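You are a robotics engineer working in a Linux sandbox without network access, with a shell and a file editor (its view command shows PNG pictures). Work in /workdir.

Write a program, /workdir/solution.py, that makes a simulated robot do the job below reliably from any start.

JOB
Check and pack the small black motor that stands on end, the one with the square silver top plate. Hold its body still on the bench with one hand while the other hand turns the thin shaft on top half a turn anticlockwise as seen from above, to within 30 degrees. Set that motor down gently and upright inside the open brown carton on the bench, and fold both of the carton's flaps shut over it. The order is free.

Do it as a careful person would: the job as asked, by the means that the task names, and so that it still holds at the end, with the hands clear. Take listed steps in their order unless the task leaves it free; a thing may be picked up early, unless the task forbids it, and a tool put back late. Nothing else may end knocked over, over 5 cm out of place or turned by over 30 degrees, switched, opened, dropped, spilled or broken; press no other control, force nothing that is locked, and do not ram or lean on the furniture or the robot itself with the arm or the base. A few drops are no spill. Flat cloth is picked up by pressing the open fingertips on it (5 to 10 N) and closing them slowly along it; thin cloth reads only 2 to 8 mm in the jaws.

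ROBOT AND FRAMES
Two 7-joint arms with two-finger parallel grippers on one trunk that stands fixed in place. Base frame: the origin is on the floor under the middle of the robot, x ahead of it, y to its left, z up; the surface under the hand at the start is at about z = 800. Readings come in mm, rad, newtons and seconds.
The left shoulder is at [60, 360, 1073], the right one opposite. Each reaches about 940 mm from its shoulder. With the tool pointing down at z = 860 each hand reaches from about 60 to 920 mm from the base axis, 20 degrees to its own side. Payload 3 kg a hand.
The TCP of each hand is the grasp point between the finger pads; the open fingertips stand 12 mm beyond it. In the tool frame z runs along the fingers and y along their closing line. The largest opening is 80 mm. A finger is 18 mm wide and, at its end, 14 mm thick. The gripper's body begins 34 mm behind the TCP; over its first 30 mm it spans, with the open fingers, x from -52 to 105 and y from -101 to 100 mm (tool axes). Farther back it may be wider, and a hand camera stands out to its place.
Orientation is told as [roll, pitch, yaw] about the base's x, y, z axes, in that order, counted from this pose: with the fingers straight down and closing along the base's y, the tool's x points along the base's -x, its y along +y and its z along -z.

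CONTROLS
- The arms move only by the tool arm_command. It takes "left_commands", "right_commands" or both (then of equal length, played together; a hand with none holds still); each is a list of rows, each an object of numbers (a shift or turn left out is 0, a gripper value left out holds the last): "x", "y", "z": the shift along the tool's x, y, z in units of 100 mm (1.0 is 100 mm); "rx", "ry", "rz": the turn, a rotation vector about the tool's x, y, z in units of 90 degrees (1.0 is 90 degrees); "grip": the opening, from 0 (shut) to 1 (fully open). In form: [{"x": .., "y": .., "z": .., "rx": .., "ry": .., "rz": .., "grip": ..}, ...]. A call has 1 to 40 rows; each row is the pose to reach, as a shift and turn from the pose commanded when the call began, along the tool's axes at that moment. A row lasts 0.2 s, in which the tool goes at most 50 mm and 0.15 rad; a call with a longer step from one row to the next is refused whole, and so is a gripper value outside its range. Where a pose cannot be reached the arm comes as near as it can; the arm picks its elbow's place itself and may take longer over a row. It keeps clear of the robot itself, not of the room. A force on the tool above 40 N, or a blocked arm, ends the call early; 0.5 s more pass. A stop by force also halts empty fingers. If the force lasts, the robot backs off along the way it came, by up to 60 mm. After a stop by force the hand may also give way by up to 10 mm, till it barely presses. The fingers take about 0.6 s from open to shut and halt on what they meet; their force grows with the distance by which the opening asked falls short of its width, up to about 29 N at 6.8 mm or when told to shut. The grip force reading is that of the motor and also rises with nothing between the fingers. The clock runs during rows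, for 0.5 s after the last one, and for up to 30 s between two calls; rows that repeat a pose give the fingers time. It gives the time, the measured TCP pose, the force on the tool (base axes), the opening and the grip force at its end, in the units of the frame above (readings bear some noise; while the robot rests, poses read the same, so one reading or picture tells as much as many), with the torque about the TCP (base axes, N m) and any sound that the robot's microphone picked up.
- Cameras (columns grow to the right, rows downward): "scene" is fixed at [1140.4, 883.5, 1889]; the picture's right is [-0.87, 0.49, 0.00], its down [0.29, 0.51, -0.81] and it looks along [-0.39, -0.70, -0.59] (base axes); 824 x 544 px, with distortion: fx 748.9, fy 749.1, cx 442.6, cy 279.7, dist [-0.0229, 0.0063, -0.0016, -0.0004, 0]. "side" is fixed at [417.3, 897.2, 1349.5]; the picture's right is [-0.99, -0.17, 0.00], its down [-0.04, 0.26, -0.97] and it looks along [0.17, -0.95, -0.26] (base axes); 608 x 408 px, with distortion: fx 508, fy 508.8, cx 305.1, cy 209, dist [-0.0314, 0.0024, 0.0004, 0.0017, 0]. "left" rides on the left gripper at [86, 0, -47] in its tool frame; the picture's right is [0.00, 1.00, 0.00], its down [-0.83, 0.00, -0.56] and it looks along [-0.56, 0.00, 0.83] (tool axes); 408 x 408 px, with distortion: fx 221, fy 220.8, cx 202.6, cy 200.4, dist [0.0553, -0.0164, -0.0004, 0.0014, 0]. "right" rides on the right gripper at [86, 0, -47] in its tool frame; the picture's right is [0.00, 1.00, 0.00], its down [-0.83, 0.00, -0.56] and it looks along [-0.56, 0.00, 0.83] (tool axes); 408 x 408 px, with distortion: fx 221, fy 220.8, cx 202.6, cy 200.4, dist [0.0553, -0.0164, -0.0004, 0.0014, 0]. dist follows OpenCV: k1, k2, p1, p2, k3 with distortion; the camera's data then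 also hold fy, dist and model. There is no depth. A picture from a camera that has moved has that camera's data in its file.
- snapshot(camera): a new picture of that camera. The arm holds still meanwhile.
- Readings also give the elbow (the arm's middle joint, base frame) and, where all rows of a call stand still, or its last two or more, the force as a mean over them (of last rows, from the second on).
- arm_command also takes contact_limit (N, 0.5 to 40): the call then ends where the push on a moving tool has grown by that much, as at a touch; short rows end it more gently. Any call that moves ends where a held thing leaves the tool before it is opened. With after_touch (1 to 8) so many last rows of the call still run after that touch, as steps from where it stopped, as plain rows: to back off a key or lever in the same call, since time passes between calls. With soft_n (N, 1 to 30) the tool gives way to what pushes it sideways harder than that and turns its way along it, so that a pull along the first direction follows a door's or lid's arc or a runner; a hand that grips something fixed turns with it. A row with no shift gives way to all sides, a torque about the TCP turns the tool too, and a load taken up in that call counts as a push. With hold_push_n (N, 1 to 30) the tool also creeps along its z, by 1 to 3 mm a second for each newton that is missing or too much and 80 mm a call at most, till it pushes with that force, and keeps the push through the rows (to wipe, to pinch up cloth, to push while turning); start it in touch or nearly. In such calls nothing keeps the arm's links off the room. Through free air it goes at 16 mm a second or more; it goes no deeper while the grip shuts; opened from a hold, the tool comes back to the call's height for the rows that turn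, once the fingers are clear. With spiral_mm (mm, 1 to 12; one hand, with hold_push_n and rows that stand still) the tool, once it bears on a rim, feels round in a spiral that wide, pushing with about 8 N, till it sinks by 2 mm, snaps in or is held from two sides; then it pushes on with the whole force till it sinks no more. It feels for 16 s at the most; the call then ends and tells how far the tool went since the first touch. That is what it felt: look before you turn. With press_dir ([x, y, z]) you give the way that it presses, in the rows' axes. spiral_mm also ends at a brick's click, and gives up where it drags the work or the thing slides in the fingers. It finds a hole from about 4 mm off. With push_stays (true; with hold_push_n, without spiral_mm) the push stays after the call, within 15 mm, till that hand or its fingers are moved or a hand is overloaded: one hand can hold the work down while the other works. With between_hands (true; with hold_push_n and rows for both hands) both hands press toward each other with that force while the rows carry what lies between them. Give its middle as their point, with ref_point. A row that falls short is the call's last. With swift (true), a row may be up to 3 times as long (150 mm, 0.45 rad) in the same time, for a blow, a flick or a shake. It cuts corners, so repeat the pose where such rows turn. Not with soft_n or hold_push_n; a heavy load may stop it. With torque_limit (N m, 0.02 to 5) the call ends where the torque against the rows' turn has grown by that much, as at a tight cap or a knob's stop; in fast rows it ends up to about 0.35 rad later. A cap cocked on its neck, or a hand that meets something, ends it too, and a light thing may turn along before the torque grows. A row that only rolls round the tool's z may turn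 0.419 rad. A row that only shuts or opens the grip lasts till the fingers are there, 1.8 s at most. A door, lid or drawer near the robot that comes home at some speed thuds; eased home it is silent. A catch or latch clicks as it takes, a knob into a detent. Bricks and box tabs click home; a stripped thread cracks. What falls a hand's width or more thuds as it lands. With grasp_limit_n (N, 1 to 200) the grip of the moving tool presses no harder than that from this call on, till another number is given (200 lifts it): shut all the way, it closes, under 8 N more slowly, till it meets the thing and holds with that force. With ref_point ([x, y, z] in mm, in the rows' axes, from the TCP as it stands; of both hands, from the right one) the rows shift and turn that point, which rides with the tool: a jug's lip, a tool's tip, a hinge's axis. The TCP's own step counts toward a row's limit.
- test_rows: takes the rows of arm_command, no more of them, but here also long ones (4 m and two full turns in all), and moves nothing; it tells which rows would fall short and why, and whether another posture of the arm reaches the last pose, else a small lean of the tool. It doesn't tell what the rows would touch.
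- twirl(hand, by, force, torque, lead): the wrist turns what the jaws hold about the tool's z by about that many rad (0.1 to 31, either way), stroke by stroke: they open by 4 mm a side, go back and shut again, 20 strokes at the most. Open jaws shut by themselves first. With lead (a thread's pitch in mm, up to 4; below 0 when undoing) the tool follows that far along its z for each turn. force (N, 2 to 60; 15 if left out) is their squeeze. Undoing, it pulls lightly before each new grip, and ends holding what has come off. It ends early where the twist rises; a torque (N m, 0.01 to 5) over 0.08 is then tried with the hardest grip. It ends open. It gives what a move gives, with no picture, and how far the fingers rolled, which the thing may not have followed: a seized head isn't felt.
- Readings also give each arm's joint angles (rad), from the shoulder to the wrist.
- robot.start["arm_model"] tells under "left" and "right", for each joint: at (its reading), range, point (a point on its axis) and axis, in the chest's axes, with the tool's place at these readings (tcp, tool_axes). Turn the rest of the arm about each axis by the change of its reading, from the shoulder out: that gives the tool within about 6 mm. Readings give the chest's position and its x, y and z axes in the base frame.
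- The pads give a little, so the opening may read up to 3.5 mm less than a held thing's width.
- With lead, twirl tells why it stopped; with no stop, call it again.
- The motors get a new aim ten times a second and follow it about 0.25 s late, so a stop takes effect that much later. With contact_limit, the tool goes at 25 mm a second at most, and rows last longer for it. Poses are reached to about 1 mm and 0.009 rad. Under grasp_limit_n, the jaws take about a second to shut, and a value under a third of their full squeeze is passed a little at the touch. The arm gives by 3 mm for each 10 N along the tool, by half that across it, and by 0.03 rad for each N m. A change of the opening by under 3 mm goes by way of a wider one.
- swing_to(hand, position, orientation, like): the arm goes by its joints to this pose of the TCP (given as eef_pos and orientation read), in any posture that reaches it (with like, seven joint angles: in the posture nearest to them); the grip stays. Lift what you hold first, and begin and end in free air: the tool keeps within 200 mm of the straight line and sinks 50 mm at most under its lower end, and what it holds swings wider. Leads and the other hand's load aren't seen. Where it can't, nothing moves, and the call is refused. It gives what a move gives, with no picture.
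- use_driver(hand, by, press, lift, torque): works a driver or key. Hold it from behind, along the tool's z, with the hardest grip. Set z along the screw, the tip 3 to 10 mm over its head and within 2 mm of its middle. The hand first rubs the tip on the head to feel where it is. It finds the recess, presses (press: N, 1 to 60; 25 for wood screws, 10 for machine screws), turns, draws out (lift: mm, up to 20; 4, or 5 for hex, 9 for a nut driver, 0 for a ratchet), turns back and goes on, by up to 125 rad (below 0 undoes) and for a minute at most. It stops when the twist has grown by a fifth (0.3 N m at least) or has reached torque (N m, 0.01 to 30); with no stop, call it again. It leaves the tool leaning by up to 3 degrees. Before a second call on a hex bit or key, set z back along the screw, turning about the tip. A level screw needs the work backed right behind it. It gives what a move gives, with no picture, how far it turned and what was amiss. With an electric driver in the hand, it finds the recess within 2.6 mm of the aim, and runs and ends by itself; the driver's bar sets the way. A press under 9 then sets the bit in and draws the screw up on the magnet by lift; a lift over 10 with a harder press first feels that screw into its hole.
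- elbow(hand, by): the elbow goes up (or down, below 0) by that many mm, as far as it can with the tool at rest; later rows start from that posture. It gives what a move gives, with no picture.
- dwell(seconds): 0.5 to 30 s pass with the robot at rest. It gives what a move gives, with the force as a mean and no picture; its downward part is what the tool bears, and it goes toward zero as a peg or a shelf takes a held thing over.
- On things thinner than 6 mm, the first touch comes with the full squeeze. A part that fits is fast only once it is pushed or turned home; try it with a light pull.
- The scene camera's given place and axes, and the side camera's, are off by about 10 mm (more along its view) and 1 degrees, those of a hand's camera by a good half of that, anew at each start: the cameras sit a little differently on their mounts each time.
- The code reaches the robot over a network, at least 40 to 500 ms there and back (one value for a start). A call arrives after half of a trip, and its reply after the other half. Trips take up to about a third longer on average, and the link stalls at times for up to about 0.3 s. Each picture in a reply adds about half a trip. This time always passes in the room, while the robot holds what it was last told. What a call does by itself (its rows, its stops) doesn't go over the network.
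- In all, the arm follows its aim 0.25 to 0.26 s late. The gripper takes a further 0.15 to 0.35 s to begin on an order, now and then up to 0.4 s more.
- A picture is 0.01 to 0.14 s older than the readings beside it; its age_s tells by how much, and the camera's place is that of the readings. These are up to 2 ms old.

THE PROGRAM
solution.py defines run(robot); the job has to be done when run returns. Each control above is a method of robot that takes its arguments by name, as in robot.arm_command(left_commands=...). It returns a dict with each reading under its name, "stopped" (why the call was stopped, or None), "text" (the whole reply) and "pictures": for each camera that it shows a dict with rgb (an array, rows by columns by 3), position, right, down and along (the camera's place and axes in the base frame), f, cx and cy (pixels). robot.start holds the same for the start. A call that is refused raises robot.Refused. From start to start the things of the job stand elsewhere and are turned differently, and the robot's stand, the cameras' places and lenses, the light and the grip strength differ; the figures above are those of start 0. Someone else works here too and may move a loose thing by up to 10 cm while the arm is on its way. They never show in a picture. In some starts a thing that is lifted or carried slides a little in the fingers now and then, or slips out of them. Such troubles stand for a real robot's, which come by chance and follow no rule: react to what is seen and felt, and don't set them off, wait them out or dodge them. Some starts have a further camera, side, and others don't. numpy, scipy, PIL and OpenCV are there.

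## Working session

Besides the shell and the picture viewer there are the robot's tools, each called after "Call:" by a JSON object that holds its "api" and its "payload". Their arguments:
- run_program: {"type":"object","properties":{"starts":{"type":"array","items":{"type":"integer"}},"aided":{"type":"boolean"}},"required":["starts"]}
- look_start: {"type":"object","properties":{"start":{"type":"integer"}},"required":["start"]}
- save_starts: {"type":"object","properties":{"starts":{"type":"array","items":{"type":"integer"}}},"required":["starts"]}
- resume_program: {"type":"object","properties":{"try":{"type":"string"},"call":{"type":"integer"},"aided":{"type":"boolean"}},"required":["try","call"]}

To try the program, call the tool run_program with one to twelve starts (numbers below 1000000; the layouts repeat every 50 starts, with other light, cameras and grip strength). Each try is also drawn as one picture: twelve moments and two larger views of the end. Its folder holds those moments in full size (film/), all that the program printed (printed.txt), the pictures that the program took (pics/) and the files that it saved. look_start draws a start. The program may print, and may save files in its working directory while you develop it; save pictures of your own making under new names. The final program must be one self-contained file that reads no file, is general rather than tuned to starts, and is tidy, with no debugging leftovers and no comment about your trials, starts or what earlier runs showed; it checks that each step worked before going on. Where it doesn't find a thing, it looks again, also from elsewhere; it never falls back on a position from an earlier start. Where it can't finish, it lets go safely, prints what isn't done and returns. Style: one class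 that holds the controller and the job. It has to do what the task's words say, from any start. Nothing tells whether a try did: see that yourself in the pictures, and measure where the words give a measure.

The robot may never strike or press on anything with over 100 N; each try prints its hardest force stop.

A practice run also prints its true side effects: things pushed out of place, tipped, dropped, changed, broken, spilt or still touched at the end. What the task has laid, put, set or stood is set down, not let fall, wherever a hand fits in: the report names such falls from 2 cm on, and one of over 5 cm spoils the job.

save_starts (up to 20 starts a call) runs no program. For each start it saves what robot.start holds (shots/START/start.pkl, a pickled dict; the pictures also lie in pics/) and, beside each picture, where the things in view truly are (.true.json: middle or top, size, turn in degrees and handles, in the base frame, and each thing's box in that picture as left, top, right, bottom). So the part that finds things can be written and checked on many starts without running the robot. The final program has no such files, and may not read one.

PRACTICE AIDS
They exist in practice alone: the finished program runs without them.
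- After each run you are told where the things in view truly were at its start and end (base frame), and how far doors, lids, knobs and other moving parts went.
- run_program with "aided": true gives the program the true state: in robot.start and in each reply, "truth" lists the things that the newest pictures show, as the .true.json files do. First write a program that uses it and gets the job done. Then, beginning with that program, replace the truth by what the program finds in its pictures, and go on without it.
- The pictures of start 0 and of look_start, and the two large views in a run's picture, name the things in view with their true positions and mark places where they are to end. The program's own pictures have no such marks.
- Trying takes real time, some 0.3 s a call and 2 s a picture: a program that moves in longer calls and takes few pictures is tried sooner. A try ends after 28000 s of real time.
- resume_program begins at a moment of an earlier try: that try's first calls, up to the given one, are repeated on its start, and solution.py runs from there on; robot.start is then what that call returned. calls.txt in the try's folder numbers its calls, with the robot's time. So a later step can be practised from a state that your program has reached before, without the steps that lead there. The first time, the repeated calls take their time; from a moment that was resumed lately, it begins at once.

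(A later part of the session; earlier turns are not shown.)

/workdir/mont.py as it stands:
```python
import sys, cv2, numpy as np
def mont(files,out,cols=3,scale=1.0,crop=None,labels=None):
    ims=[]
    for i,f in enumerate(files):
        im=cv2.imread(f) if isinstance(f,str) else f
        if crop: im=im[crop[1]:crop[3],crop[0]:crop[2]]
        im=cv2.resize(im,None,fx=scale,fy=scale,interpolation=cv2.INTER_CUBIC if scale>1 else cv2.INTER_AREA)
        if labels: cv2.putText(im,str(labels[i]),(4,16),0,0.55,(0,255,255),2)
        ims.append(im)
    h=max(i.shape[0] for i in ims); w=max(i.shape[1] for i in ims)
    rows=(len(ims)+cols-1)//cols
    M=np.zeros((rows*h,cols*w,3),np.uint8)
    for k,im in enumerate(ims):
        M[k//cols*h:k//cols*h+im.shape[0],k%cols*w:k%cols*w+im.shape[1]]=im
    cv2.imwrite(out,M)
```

```bash
cd /workdir && sed -n 420,900p main.py
```

```text
        posture, _ = inverse(self.arms[hand], pose, posture, 40)
        orientation = Rotation.from_matrix(tool_axes(pose) @ TOOL_DOWN).as_euler("xyz")
        self.reading = self.robot.swing_to(hand=hand, position=pose[:3].tolist(), orientation=orientation.tolist(),
                                           like=posture.tolist())
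        if self.reading["stopped"]:
            raise RuntimeError(f"the {hand} hand was stopped: {self.reading['stopped']}")

    def grip(self, hand, opening):
        self.command(hand, [{"grip": opening}] * 2)

    def holds(self, hand, gaps):
        return gaps[0] <= self.reading[hand + "_finger_gap"] <= gaps[1]

    def grasp(self, hand, gaps, name):
        self.grip(hand, 0.0)
        if not self.holds(hand, gaps):
            raise RuntimeError(f"the {name} is not between the fingers")

    def weight(self, hand):
        """The downward force that the hand bears."""
        self.reading = self.robot.dwell(seconds=0.5)
        return -self.reading[hand + "_mean force"][2]

    def lift(self, hand):
        """Lift the grasped motor clear of the bench and feel that it hangs in balance."""
        self.way_back = [raised(self.pose(hand), 45)]
        self.move(hand, raised(self.pose(hand), LIFT), step=GENTLE)
        if self.weight(hand) < LEAST_WEIGHT:
            raise RuntimeError("the motor does not hang in the fingers")
        if np.linalg.norm(self.reading[hand + "_wrist_torque"][:2]) > 0.25:
            raise RuntimeError("the motor is held off its middle")

    def carry(self, hand, pose):
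        """Feel the way with the motor. A slide in the fingers jolts like a touch, but only a touch comes again."""
        last = np.inf
        while self.lead(hand, [pose], SLOW, contact_limit=6):
            if not self.holds(hand, BODY_GAP + PLATE_GAP):
                raise RuntimeError("the motor slipped out of the fingers")
            if np.linalg.norm(self.pose(hand)[:3] - last) < 8:
                raise RuntimeError("something is in the motor's way")
            last = self.pose(hand)[:3]

    def set_down(self, hand, height):
        """Lower the TCP to about this height until what is under the motor bears its weight; then let go."""
        lowest = np.r_[self.pose(hand)[:2], height - 12, self.pose(hand)[3:]]
        self.lead(hand, [lowest], GENTLE, contact_limit=5)
        for _ in range(25):
            load = self.weight(hand)
            if load < 2:
                self.way_back = []
                return self.grip(hand, 1.0)
            if self.pose(hand)[2] < lowest[2] + 2:
                break
            self.move(hand, raised(self.pose(hand), -max(1, 0.25 * load)), step=GENTLE)
        raise RuntimeError("nothing bears the motor")

    def withdraw(self, hand):
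        """Put back what the hand carries, let go and back out into free air."""
        if self.way_back and self.holds(hand, BODY_GAP + PLATE_GAP) and self.weight(hand) > LEAST_WEIGHT:
            while self.way_back and hand == "right":
                self.move(hand, self.way_back[-1], step=CAREFUL)
                self.way_out[hand] = self.way_out[hand][1:] or self.way_out[hand]
                self.way_back.pop()
            self.set_down(hand, BODY_GRIP if hand == "left" else PLATE_GRIP)
        if self.way_out[hand] and self.reading[hand + "_finger_gap"] > 3:
            self.grip(hand, SHAFT_OPENING if self.holds(hand, (3, 35)) else 1.0)
        while self.way_out[hand]:
            self.move(hand, self.way_out[hand][0], step=CAREFUL)
            del self.way_out[hand][0]

    def clear_hands(self):
        self.withdraw("right")
        self.withdraw("left")
        if abs(self.pose("left") - PARK).max() > 10:
            if self.pose("left")[4] < 45:
                self.move("left", np.r_[PARK[:3], 0, 0])
            self.swing("left", PARK, PARK_POSTURE)

    # ------------------------------------------------------------ looking

    def picture(self, pose=None):
        """A picture from the right hand at rest, after going to the pose if one is given."""
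        if pose is not None:
            self.move("right", pose)
        self.reading = self.robot.dwell(seconds=0.5)
        return self.robot.snapshot(camera="right")["pictures"]["right"]

    def look_round(self):
        self.grip("right", 1.0)
        self.swing("right", LOOKOUTS[0], top_posture(LOOKOUTS[0, 3]))
        return [self.picture()] + [self.picture(pose) for pose in LOOKOUTS[1:]]

    def measure_carton(self, pictures):
        flaps = (100, 100) if self.carton is None else self.carton[3:]
        carton = fit_carton(pictures, self.mount, flaps)
        if np.median([carton_match(picture, self.mount, carton, past_fingers(picture)) for picture in pictures]) < 0.8:
            raise RuntimeError("the carton does not show clearly")
        self.carton = carton

    def survey(self):
        """Find the motor, calibrate the camera on its plate, and measure the carton and the free bench."""
        pictures = self.look_round()
        spare = iter(SPARE_LOOKOUTS)
        found = next(filter(None, (find_plate(picture, self.mount, MAP_MIDDLE, 400) for picture in pictures)), None)
        while found is None:
            pose = next(spare, None)
            if pose is None:
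                raise RuntimeError("no standing motor is in sight")
            found = find_plate(self.picture(pose), self.mount, MAP_MIDDLE, 400)
        motor = found[0]
        for yaw in (180, 90, 0, -90):
            pictures.append(self.picture(stack(*motor[:2], HOVER, yaw, 0)))
        sightings = [(picture, find_plate(picture, self.mount, motor, 40)) for picture in pictures]
        sightings = [(picture, found[1]) for picture, found in sightings if found]
        if len(sightings) < 3:
            raise RuntimeError("the motor is no longer where it was seen")
        mount, self.motor, miss = calibrate(sightings, motor)
        if miss > 1:
            raise RuntimeError("the pictures disagree on where the motor stands")
        self.mount = mount
        self.measure_carton(pictures)
        self.edge = bench_edge(pictures[0], mount, self.motor) or (self.motor[0] - PLATE_HALF, 0)
        free = stock_map(pictures, mount, self.motor, self.carton)
        free |= self.past_edge(grid(MAP_MIDDLE, MAP_HALF, MAP_STEP)) < 8
        blocked = cv2.morphologyEx((~free).astype(np.uint8), cv2.MORPH_OPEN, np.ones((3, 3), np.uint8))
        self.stock = cv2.distanceTransform(1 - blocked, cv2.DIST_L2, 5) * MAP_STEP

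    def confirm_motor(self):
        found = find_plate(self.picture(), self.mount, self.motor, 20)
        if not found or np.linalg.norm(found[0][:2] - self.motor[:2]) > 3 or abs((found[0][2] - self.motor[2] + 45) % 90 - 45) > 4:
            raise RuntimeError("the motor is no longer where it was seen")

    def confirm_carton(self):
        picture = self.picture()
        free = past_fingers(picture).astype(np.uint8)
        if self.way_back["right"]:
            place, _ = self.tool("right")
            box = np.concatenate([45 * CORNERS + [0, 0, z] for z in (12, -135)])
            box = box @ about(Z_AXIS, self.pose("right")[3]).T + place
            cv2.fillConvexPoly(free, cv2.convexHull(project(picture, self.mount, box).astype(np.int32)), 0)
        if carton_match(picture, self.mount, self.carton, free > 0) < 0.5:
            raise RuntimeError("the carton is no longer where it was seen")

    # ------------------------------------------------------------ planning

    def past_edge(self, points):
        """How far points lie beyond the bench's front edge."""
        return points[..., 0] - self.edge[0] - self.edge[1] * (points[..., 1] - self.motor[1])

    def stock_distance(self, points):
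        cells = np.round((points[..., :2] - MAP_MIDDLE[:2] + MAP_HALF) / MAP_STEP).astype(int).clip(0, len(self.stock) - 1)
        return np.hypot(self.stock[cells[..., 0], cells[..., 1]], np.maximum(points[..., 2] - STOCK_TOP, 0))

    def margins(self, hand, routes, postures, carton=None, load=False):
        """The first posture of each route, and all its margins in mm: of the balls, the joints and the reach."""
        arm, other = self.arms[hand], "left" if hand == "right" else "right"
        poses = np.array([routes[0], *in_steps(routes, 45, 20)])
        trace = [inverse(arm, poses[0], postures, 25)]
        for pose in poses[1:]:
            trace.append(inverse(arm, pose, trace[-1][0], 4))
        joints, misses = map(np.array, zip(*trace))
        middles, radii = arm_balls(arm, joints)
        if load:
            middles = np.concatenate([middles, poses[..., None, :3] + LOAD_BALLS[:, :1] * Z_AXIS], -2)
            radii = np.r_[radii, LOAD_BALLS[:, 1]]
        robot, robot_radii = arm_balls(self.arms[other], self.joints(other))
        shoulders = [each["point"][0] + each["chest"] - drop * Z_AXIS for each in self.arms.values() for drop in (0, 100, 200)]
        robot, robot_radii = np.r_[robot, shoulders], np.r_[robot_radii, [85] * len(shoulders)]
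        room = np.min([carton_distance(self.carton if carton is None else carton, middles), self.stock_distance(middles),
                       (cdist(middles.reshape(-1, 3), robot) - robot_radii).min(1).reshape(middles.shape[:-1]) - 15], 0)
        low, high = arm["range"].T
        low = np.r_[low[:3], 0.7, low[4:]]
        travel = 250 * np.minimum(joints - low, high - joints) - 5
        reach = WANTED_CLEARANCE - 15 * misses[..., None]
        return joints[0], np.concatenate([room - radii, travel, reach], -1).min(0)

    def plan(self, hand, build, guess, spread, bounds, **options):
        """Search the numbers of build(...) -> (route, posture) for the clearest route; None if none is clear."""
        guess, spread, best = np.array(guess, float), np.array(spread, float), (np.inf,)
        for _ in range(8):
            numbers = np.clip(guess + spread * self.random.standard_normal((100, len(guess))), *np.transpose(bounds))
            route, postures = build(*numbers.T)
            routes = np.array(np.broadcast_arrays(*route))
            postures, margins = self.margins(hand, routes, postures, **options)
            costs = (np.maximum(WANTED_CLEARANCE - margins, 0) ** 3).sum(1)
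            good = np.argsort(costs)[:15]
            if costs[good[0]] < best[0]:
                best = costs[good[0]], margins[good[0]], routes[:, good[0]], postures[good[0]]
            guess, spread = numbers[good].mean(0), 0.4 * spread + 0.7 * numbers[good].std(0)
        return best[2:] if best[1].min() > 0 else None

    def room_for_turn(self, places):
        """The right hand's least margin on the way down to a shaft at each place, round and up again."""
        route = [stack(*places.T, z, yaw, 0) for z, yaw in ((HOVER, -55), (SHAFT_GRIP, -55), (SHAFT_GRIP, 170), (HOVER, 170))]
        return self.margins("right", np.array(route), top_posture(route[0][:, 3]))[1].min(1)

    def roomy_place(self, elbow_room):
        """The nearest place on the bench with room to turn the shaft and so much room round the motor."""
        places = grid([*self.motor[:2], BENCH], 220, 12).reshape(-1, 3)
        places = places[(self.past_edge(places) > 55) & (self.stock_distance(places) > elbow_room)
                        & (carton_distance(self.carton, places) > 100), :2]
        if len(places):
            places = places[self.room_for_turn(places) > 25]
        if not len(places):
            raise RuntimeError("the bench has no free place for the motor")
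        return places[np.linalg.norm(places - self.motor[:2], axis=1).argmin()]

    def side_plan(self, place):
        """The left hand's route to the body, and on with it to a place and out."""
        def build(heading, swivel, back):
            def at(middle, short, z):
                return stack(middle[0] - short * np.cos(np.radians(heading)), middle[1] - short * np.sin(np.radians(heading)),
                             z, heading + 180, 80)
            route = [at(self.motor, back, HOVER), at(self.motor, 80, BODY_GRIP + 10), at(self.motor, 6, BODY_GRIP),
                     at(place, 6, BODY_GRIP), at(place, 80, BODY_GRIP + 10), at(place, back, HOVER)]
            return route, SIDE_POSTURE + stack(-swivel, 0, swivel, 0, 0, 0, 0)

        return self.plan("left", build, (-35, 0, 130), (15, 0.4, 40), ((-80, 10), (-1, 1), (80, 220)))

    def top_route(self, heading, lean):
        """The right hand's way down to the two flats of the plate that face the heading best."""
        yaw = self.motor[2] + 90 * np.round((heading - self.motor[2]) / 90)
        return [stack(*self.motor[:2], z, yaw, lean) for z in (HOVER, PLATE_GRIP + 90, PLATE_GRIP)]

    def top_plan(self, place):
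        """The right hand's route to the plate, and on with it to a place and out."""
        def build(heading, swivel):
            route = self.top_route(heading, 0)
            yaw = route[0][:, 3]
            return route + [stack(*place, z, yaw, 0) for z in (PLATE_GRIP, PLATE_GRIP + 90, HOVER)], top_posture(yaw, swivel)

        return self.plan("right", build, (45, 0), (60, 0.3), ((-45, 135), (-1, 1)))

    def packing_plan(self):
        """The right hand's route to the plate, round the back flap's end and down into the carton."""
        def build(heading, lean, swivel, yaw, passing, entry_across, entry_along, across, along):
            route = self.top_route(heading, lean)
            yaw = yaw + self.carton[2]
            route += [stack(*self.motor[:2], CARRY, route[0][:, 3], lean),
                      stack(*from_carton(self.carton, passing, -HALF_LENGTH - 140), CARRY, yaw, lean),
                      stack(*from_carton(self.carton, entry_across, entry_along), CARRY, yaw, lean),
                      stack(*from_carton(self.carton, across, along), PLATE_GRIP + CARD + 30, yaw, lean),
                      stack(*from_carton(self.carton, across, along), PLATE_GRIP + CARD, yaw, lean)]
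            return route, top_posture(route[0][:, 3], swivel)

        return self.plan("right", build, (90, -16, 0, 110, -100, -60, -80, -20, -70), (60, 6, 0.4, 20, 40, 30, 30, 20, 30),
                         ((-45, 150), (-22, 0), (-1, 1), (60, 150), (-200, 0), (-120, 60), (-150, 60), (-70, 70), (-130, 60)),
                         load=True)

    def folding_plan(self, flap):
        """The shut fingers' route behind a flap's edge, near its right end, and round the hinge."""
        side, start = (-1, 1)[flap], self.carton[3 + flap]

        def build(heading, first_lean, last_lean, swivel):
            def at(angle, off):
                radius, turn = FLAP - np.interp(angle, (40, 80), (26, 12)), np.radians(angle)
                across = side * (HALF_WIDTH - radius * np.cos(turn) + off * np.sin(turn))
                return stack(*from_carton(self.carton, across, 35 - HALF_LENGTH), RIM + radius * np.sin(turn) + off * np.cos(turn),
                             self.carton[2] + 180 + heading, last_lean + (first_lean - last_lean) * min(angle / 80, 1))
            first = at(start, 22 if side > 0 else 45)
            route = [raised(first, 90), first] + [at(angle, 15) for angle in np.linspace(start, min(start, 12), 10)]
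            return route + [at(0, 15)], top_posture(first[:, 3], swivel)

        shut = self.carton.copy()
        shut[3 + flap] = -90
        return self.plan("right", build, (0, 42, 22, 0), (6, 6, 3, 0.3), ((0, 20), (35, 58), (15, 26), (-1, 1)), carton=shut)

    # ------------------------------------------------------------ the job

    def watch_pose(self):
        """A pose from which the right hand sees the plate and is out of the left hand's way."""
        return stack(self.motor[0] + 40, self.motor[1] - 150, HOVER, 90, 0)

    def approach(self, hand, route, posture):
        """Go along a plan's first three poses and grasp the motor, with a last look at it on the way."""
        high, near, grasp = route[:3]
        self.swing(hand, high, posture)
        self.way_out[hand] = [high]
        self.move(hand, near, step=CAREFUL)
        self.confirm_motor()
        self.way_out[hand] = [near, high]
        self.move(hand, grasp, step=SLOW, contact_limit=4)
        self.grasp(hand, BODY_GAP if hand == "left" else PLATE_GAP, "motor")

    def shift_motor(self, hand, route, posture):
        """Carry the motor, just clear of the bench, to a place with more room."""
        self.approach(hand, route, posture)
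        self.lift(hand, 10)
        self.carry(hand, raised(route[3], 10), step=SLOW, contact_limit=6)
        self.set_down(hand, 30)
        self.way_out[hand] = list(route[4:])
        self.clear_hands()

    def hold_body(self):
        """Take the body in the left hand, where there is room for both hands."""
        for _ in range(3):
            self.survey()
            cramped = self.room_for_turn(self.motor[None, :2])[0] < 12
            place = self.roomy_place(75) if cramped else self.motor[:2]
            self.move("right", self.watch_pose())
            plan = self.side_plan(place)
            if plan and not cramped:
                return self.approach("left", *plan)
            hand, plan = ("left", plan) if plan else ("right", self.top_plan(self.roomy_place(90)))
            if not plan:
                raise RuntimeError("neither hand has a clear way to the motor")
            self.shift_motor(hand, *plan)
        raise RuntimeError("there is no room for both hands at the motor")

    def turn_shaft(self):
        if self.turned < 170:
            self.hold_body()
            # The open fingers stand across the left hand's line, clear of its camera.
            high, shaft = (stack(*self.motor[:2], z, self.pose("left")[3] - 180, 0) for z in (HOVER, SHAFT_GRIP))
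            self.swing("right", high, top_posture(high[3]))
            self.grip("right", SHAFT_OPENING)
            self.way_out["right"] = [high, self.watch_pose()]
            self.move("right", raised(shaft, 60), step=CAREFUL)
            self.move("right", shaft, step=SLOW, contact_limit=4)
            self.grasp("right", SHAFT_GAP, "shaft")
            before = self.pose("right")[3]
            self.command("right", [{"rz": -turn / 90} for turn in np.linspace(0, 180 - self.turned, 37)[1:].tolist()])
            after = self.pose("right")
            self.turned += after[3] - before
            self.way_out["right"] = [raised(after, 60), np.r_[high[:3], after[3:]], self.watch_pose()]
            if self.turned < 170 or not self.holds("right", SHAFT_GAP) or not self.holds("left", BODY_GAP):
                raise RuntimeError("the turn of the shaft was cut short")
        self.clear_hands()

    def pack_motor(self):
        self.survey()
        across, along, _ = to_carton(self.carton, np.r_[self.motor[:2], BENCH])
        if abs(across) < HALF_WIDTH and abs(along) < HALF_LENGTH:
            return
        plan = self.packing_plan()
        if not plan:
            raise RuntimeError("there is no clear way into the carton")
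        lifted, beside, entry, low, floor = plan[0][3:]
        self.approach("right", *plan)
        self.lift("right", 15)
        self.picture()
        self.carry("right", lifted, beside, step=CAREFUL)
        self.confirm_carton()
        self.carry("right", entry, step=CAREFUL / 2, contact_limit=6)
        self.confirm_carton()
        self.carry("right", low, step=SLOW, contact_limit=6)
        self.set_down("right", 45)
        self.way_out["right"] = [raised(low, 15), entry, beside, raised(beside, HOVER - CARRY)]
        self.move("right", *self.way_out["right"][:2], step=CAREFUL)
        del self.way_out["right"][:2]
        standing = find_plate(self.picture(), self.mount, floor, 30, PLATE_TOP + CARD)
        self.withdraw("right")
        if not standing:
            raise RuntimeError("the motor is not seen upright in the carton")

    def fold_flap(self, flap):
        plan = self.folding_plan(flap)
        if not plan:
            raise RuntimeError("a flap is out of reach")
        (high, behind, *arc, shut), posture = plan
        self.move("right", np.r_[high[:2], max(high[2], HOVER), high[3:]], high)
        self.swing("right", high, posture)
        self.confirm_carton()
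        self.grip("right", 0.0)
        try:
            self.move("right", behind, step=SLOW, contact_limit=6)
            self.move("right", *arc, step=CAREFUL / 2, contact_limit=8)
            home = self.lead("right", [raised(shut, -10)], GENTLE, contact_limit=4)
            if not home or abs(self.pose("right")[2] - shut[2]) > 10:
                raise RuntimeError("a flap did not come home")
            self.carton[3 + flap] = 0
        finally:
            pose = self.pose("right")
            self.move("right", raised(pose, 60), step=CAREFUL)
            self.move("right", raised(pose, max(60, HOVER - pose[2])))

    def fold_flaps(self):
        """Fold the nearer flap that is open, until the pictures show both shut."""
        for _ in range(6):
            self.measure_carton(self.look_round())
            still_open = np.flatnonzero(self.carton[3:] > 8)
            if not len(still_open):
                return
            self.fold_flap(still_open[0])
        raise RuntimeError("the flaps do not stay shut")

    def attempt(self, step):
        """Try a step until it works, with the hands clear before each try and after a last failure."""
        for tries_left in range(TRIES, -1, -1):
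            try:
                self.clear_hands()
                if tries_left:
                    step()
                return tries_left > 0
            except (RuntimeError, self.robot.Refused) as trouble:
                print(f"Setback: {trouble}.")
        return False

    def run(self):
        steps = [(self.turn_shaft, "turning the shaft"), (self.pack_motor, "packing the motor"),
                 (self.fold_flaps, "folding the flaps")]
        for index, (step, _) in enumerate(steps):
            if not self.attempt(step):
                print("Not done: " + ", ".join(name for _, name in steps[index:]) + ".")
                return
        print("Done: the shaft is turned, the motor stands in the carton and the flaps are shut.")


def run(robot):
    MotorPacker(robot).run()
```

```bash
cd /workdir && cat devtail.py mk.sh off.py lg.sh t3.py; ls; ls runs 2>/dev/null | tail
```

```text
# ---- dev logging
import pickle, time, builtins
def print(*a):
    t = ' '.join(map(str, a)); _f.write(t + '\n'); _f.flush()
    if t.startswith(('Setback', 'Not done', 'Done', 'NOTE')): builtins.print(t[:230])
class _Log:
    def __init__(s, robot):
        s.r = robot; s.start = robot.start; s.Refused = robot.Refused; s.n = 0; s.pics = []; s.truth = {}
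    def __getattr__(s, name):
        def f(**kw):
            rep = getattr(s.r, name)(**kw); s.n += 1
            for t in rep.get('truth', []) or []: s.truth[t['name']] = t
            if name == 'snapshot':
                s.pics.append((s.n, rep['pictures'][kw['camera']], dict(s.truth), s.last))
                m = s.truth.get('black motor', {}); c = s.truth.get('open carton', {})
                print(s.n, 'snap', len(s.pics) - 1, m.get('centre'), m.get('yaw'), c.get('top') or c.get('centre'), c.get('yaw')); return rep
            if 't' not in rep: return rep
            s.last = {k: v for k, v in rep.items() if k != 'pictures'}
            h = kw.get('hand') or ('left' if 'left_commands' in kw else 'right')
            ex = [x for x in rep['text'].split('\n') if not x.startswith(('t:', 'left_', 'right_', 'chest', 'left joints', 'right joints'))]
            if name == 'dwell':
                print(s.n, 'dwell', rep['left_mean force'], rep['right_mean force'], rep['right_wrist_torque'], ex or ''); return rep
            print(s.n, name[:5], h[0], rep['t'], rep[h + '_eef_pos'], rep[h + '_orientation'], 'F', rep[h + '_contact_force'], 'T', rep[h + '_wrist_torque'], 'gap', rep[h + '_finger_gap'],
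                  'q', np.round(rep[h + '_joint angles'], 2).tolist(), kw.get('contact_limit', ''), ex or '')
            if ex and 'changed by as much' not in str(ex): print('NOTE', s.n, ex)
            return rep
        return f
def _wrap(name, show):
    old = globals()[name]
    def new(*a, **k):
        r = old(*a, **k); print('   ', name, show(r, a)); return r
    globals()[name] = new
_wrap('calibrate', lambda r, a: (len(a[0]), r[0].round(2).tolist(), r[1].round(1).tolist(), round(r[2], 2)))
_wrap('fit_carton', lambda r, a: r.round(1).tolist())
_wrap('carton_match', lambda r, a: round(r, 3))
_wrap('bench_edge', lambda r, a: r)
_wrap('find_plate', lambda r, a: r and r[0].round(1).tolist())
class _Dev(MotorPacker):
    def plan(self, hand, *a, **k):
        t = time.process_time(); r = super().plan(hand, *a, **k)
        if r:
            m = self.margins(hand, r[0][:, None], r[1][None], **k)[1][0]; o = np.argsort(m)[:5]
            print('    plan', hand, round(time.process_time() - t, 1), 's', [(int(i), round(m[i])) for i in o], r[0].round().tolist(), r[1].round(2).tolist())
        else: print('    plan', hand, 'NONE')
        return r
def run(robot):
    global _f
    _f = open('log.txt', 'w'); log = _Log(robot)
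    try: _Dev(log).run()
    finally: pickle.dump(log.pics, open('pics.pkl', 'wb'))
cat main.py devtail.py > solution.py
# offline planning check on known layouts
import sys, pickle, json, glob, time, numpy as np
from main import *
import main
def layout(s):
    d=pickle.load(open(f'shots/{s}/start.pkl','rb')); th={}
    for f in glob.glob(f'shots/{s}/pics/*.true.json'):
        for t in json.load(open(f))['things']: th[t['name']]=t
    m=th['black motor']; c=th['open carton'].get('top') or th['open carton']['centre']
    return d,np.array([*m['centre'][:2],m['yaw']%90]),np.array([c[0],c[1],-12,120,80.])
class R: pass
def setup(d,motor,carton):
    r=R(); r.start=dict(d); j=MotorPacker(r); j.motor=motor; j.carton=carton
    o=carton[:2]-[770,30]; j.edge=(352+o[0],0); P=grid(MAP_MIDDLE,MAP_HALF,MAP_STEP)[...,:2]-o; x,y=P[...,0],P[...,1]
    bl=((x>354)&(y<-422))|((x>354)&(x<528)&(y>106))|((x>536)&(y<-240))
    j.stock=cv2.distanceTransform((~bl).astype(np.uint8),cv2.DIST_L2,5)*MAP_STEP
    put(j,"left",PARK,PARK_POSTURE); return j
def put(j,h,pose,q):
    q,miss=inverse(j.arms[h],pose,q,40); j.reading[h+'_joint angles']=q; return q,miss
def show(j,h,r,**k):
    if not r: return 'NONE'
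    m=j.margins(h,r[0][:,None],r[1][None],**k)[1][0]; o=np.argsort(m)[:3]; return ' '.join(f'{i}:{m[i]:.0f}' for i in o)
if __name__=='__main__':
    np.set_printoptions(precision=2,suppress=True,linewidth=200)
    for s in map(int,sys.argv[1:]):
        t=time.time(); d,motor,carton=layout(s); j=setup(d,motor,carton)
        room=j.room_for_turn(motor[None,:2])[0]; place=j.roomy_place(75) if room<12 else motor[:2]
        put(j,'right',j.watch_pose(),top_posture(90))
        r=j.side_plan(place); out=f'{s} room {room:.0f} shift {place-motor[:2]} side [{show(j,"left",r)}] {r and r[0][0,3].round()-180}'
        if not r: place=j.roomy_place(90); out+=f' top [{show(j,"right",j.top_plan(place))}]'
        j.motor[:2]=place; r=j.packing_plan(); out+=f' pack [{show(j,"right",r,load=True)}] {r and (r[0][0,3:].round(),r[0][-1,3].round())}'
        for f in (0,1):
            r=j.folding_plan(f); c=j.carton.copy(); c[3+f]=-90; out+=f' fold [{show(j,"right",r,carton=c)}]'; j.carton[3+f]=0
        print(out,round(time.time()-t,1),flush=True)
# usage: lg.sh run from to
awk -v a=$2 -v b=$3 '{ if ($1 ~ /^[0-9]+$/) n=$1; if (n>=a && n<=b) print }' runs/$1/log.txt | grep -v -e '^NOTE' -e 'carton_match' | sed -e 's/; the commanded.*//' -e "s/\['stops so far[^]]*\]//" -e 's/the force on the tool changed by as much as was asked/TOUCH/' -e 's/, / /g' -e 's/arm_c //' | cut -c1-${4:-230}
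import pickle,sys,cv2,numpy as np
from mont import mont
ims=[];lab=[]
for a in sys.argv[1:]:
    r,ks=a.split(':'); P=pickle.load(open(f'runs/{r}/pics.pkl','rb'))
    for k in ks.split(','):
        ims.append(P[int(k)][1]['rgb'][...,::-1].copy()); lab.append(f'{r[4:]} {k}')
mont(ims,'v/a.png',4,0.8,labels=lab)
arm.txt
base.py
devtail.py
geo.py
geo2.py
kin.py
lg.sh
main.py
mk.sh
mont.py
off.py
per.py
per2.py
per3.py
pics
runs
shots
solution.py
start0
summ.py
t1.py
t2.py
t3.py
v
011_start0
012_start0
013_start16
013_start19
013_start3
013_start33
013_start38
013_start4
014_start4
015_start19
```

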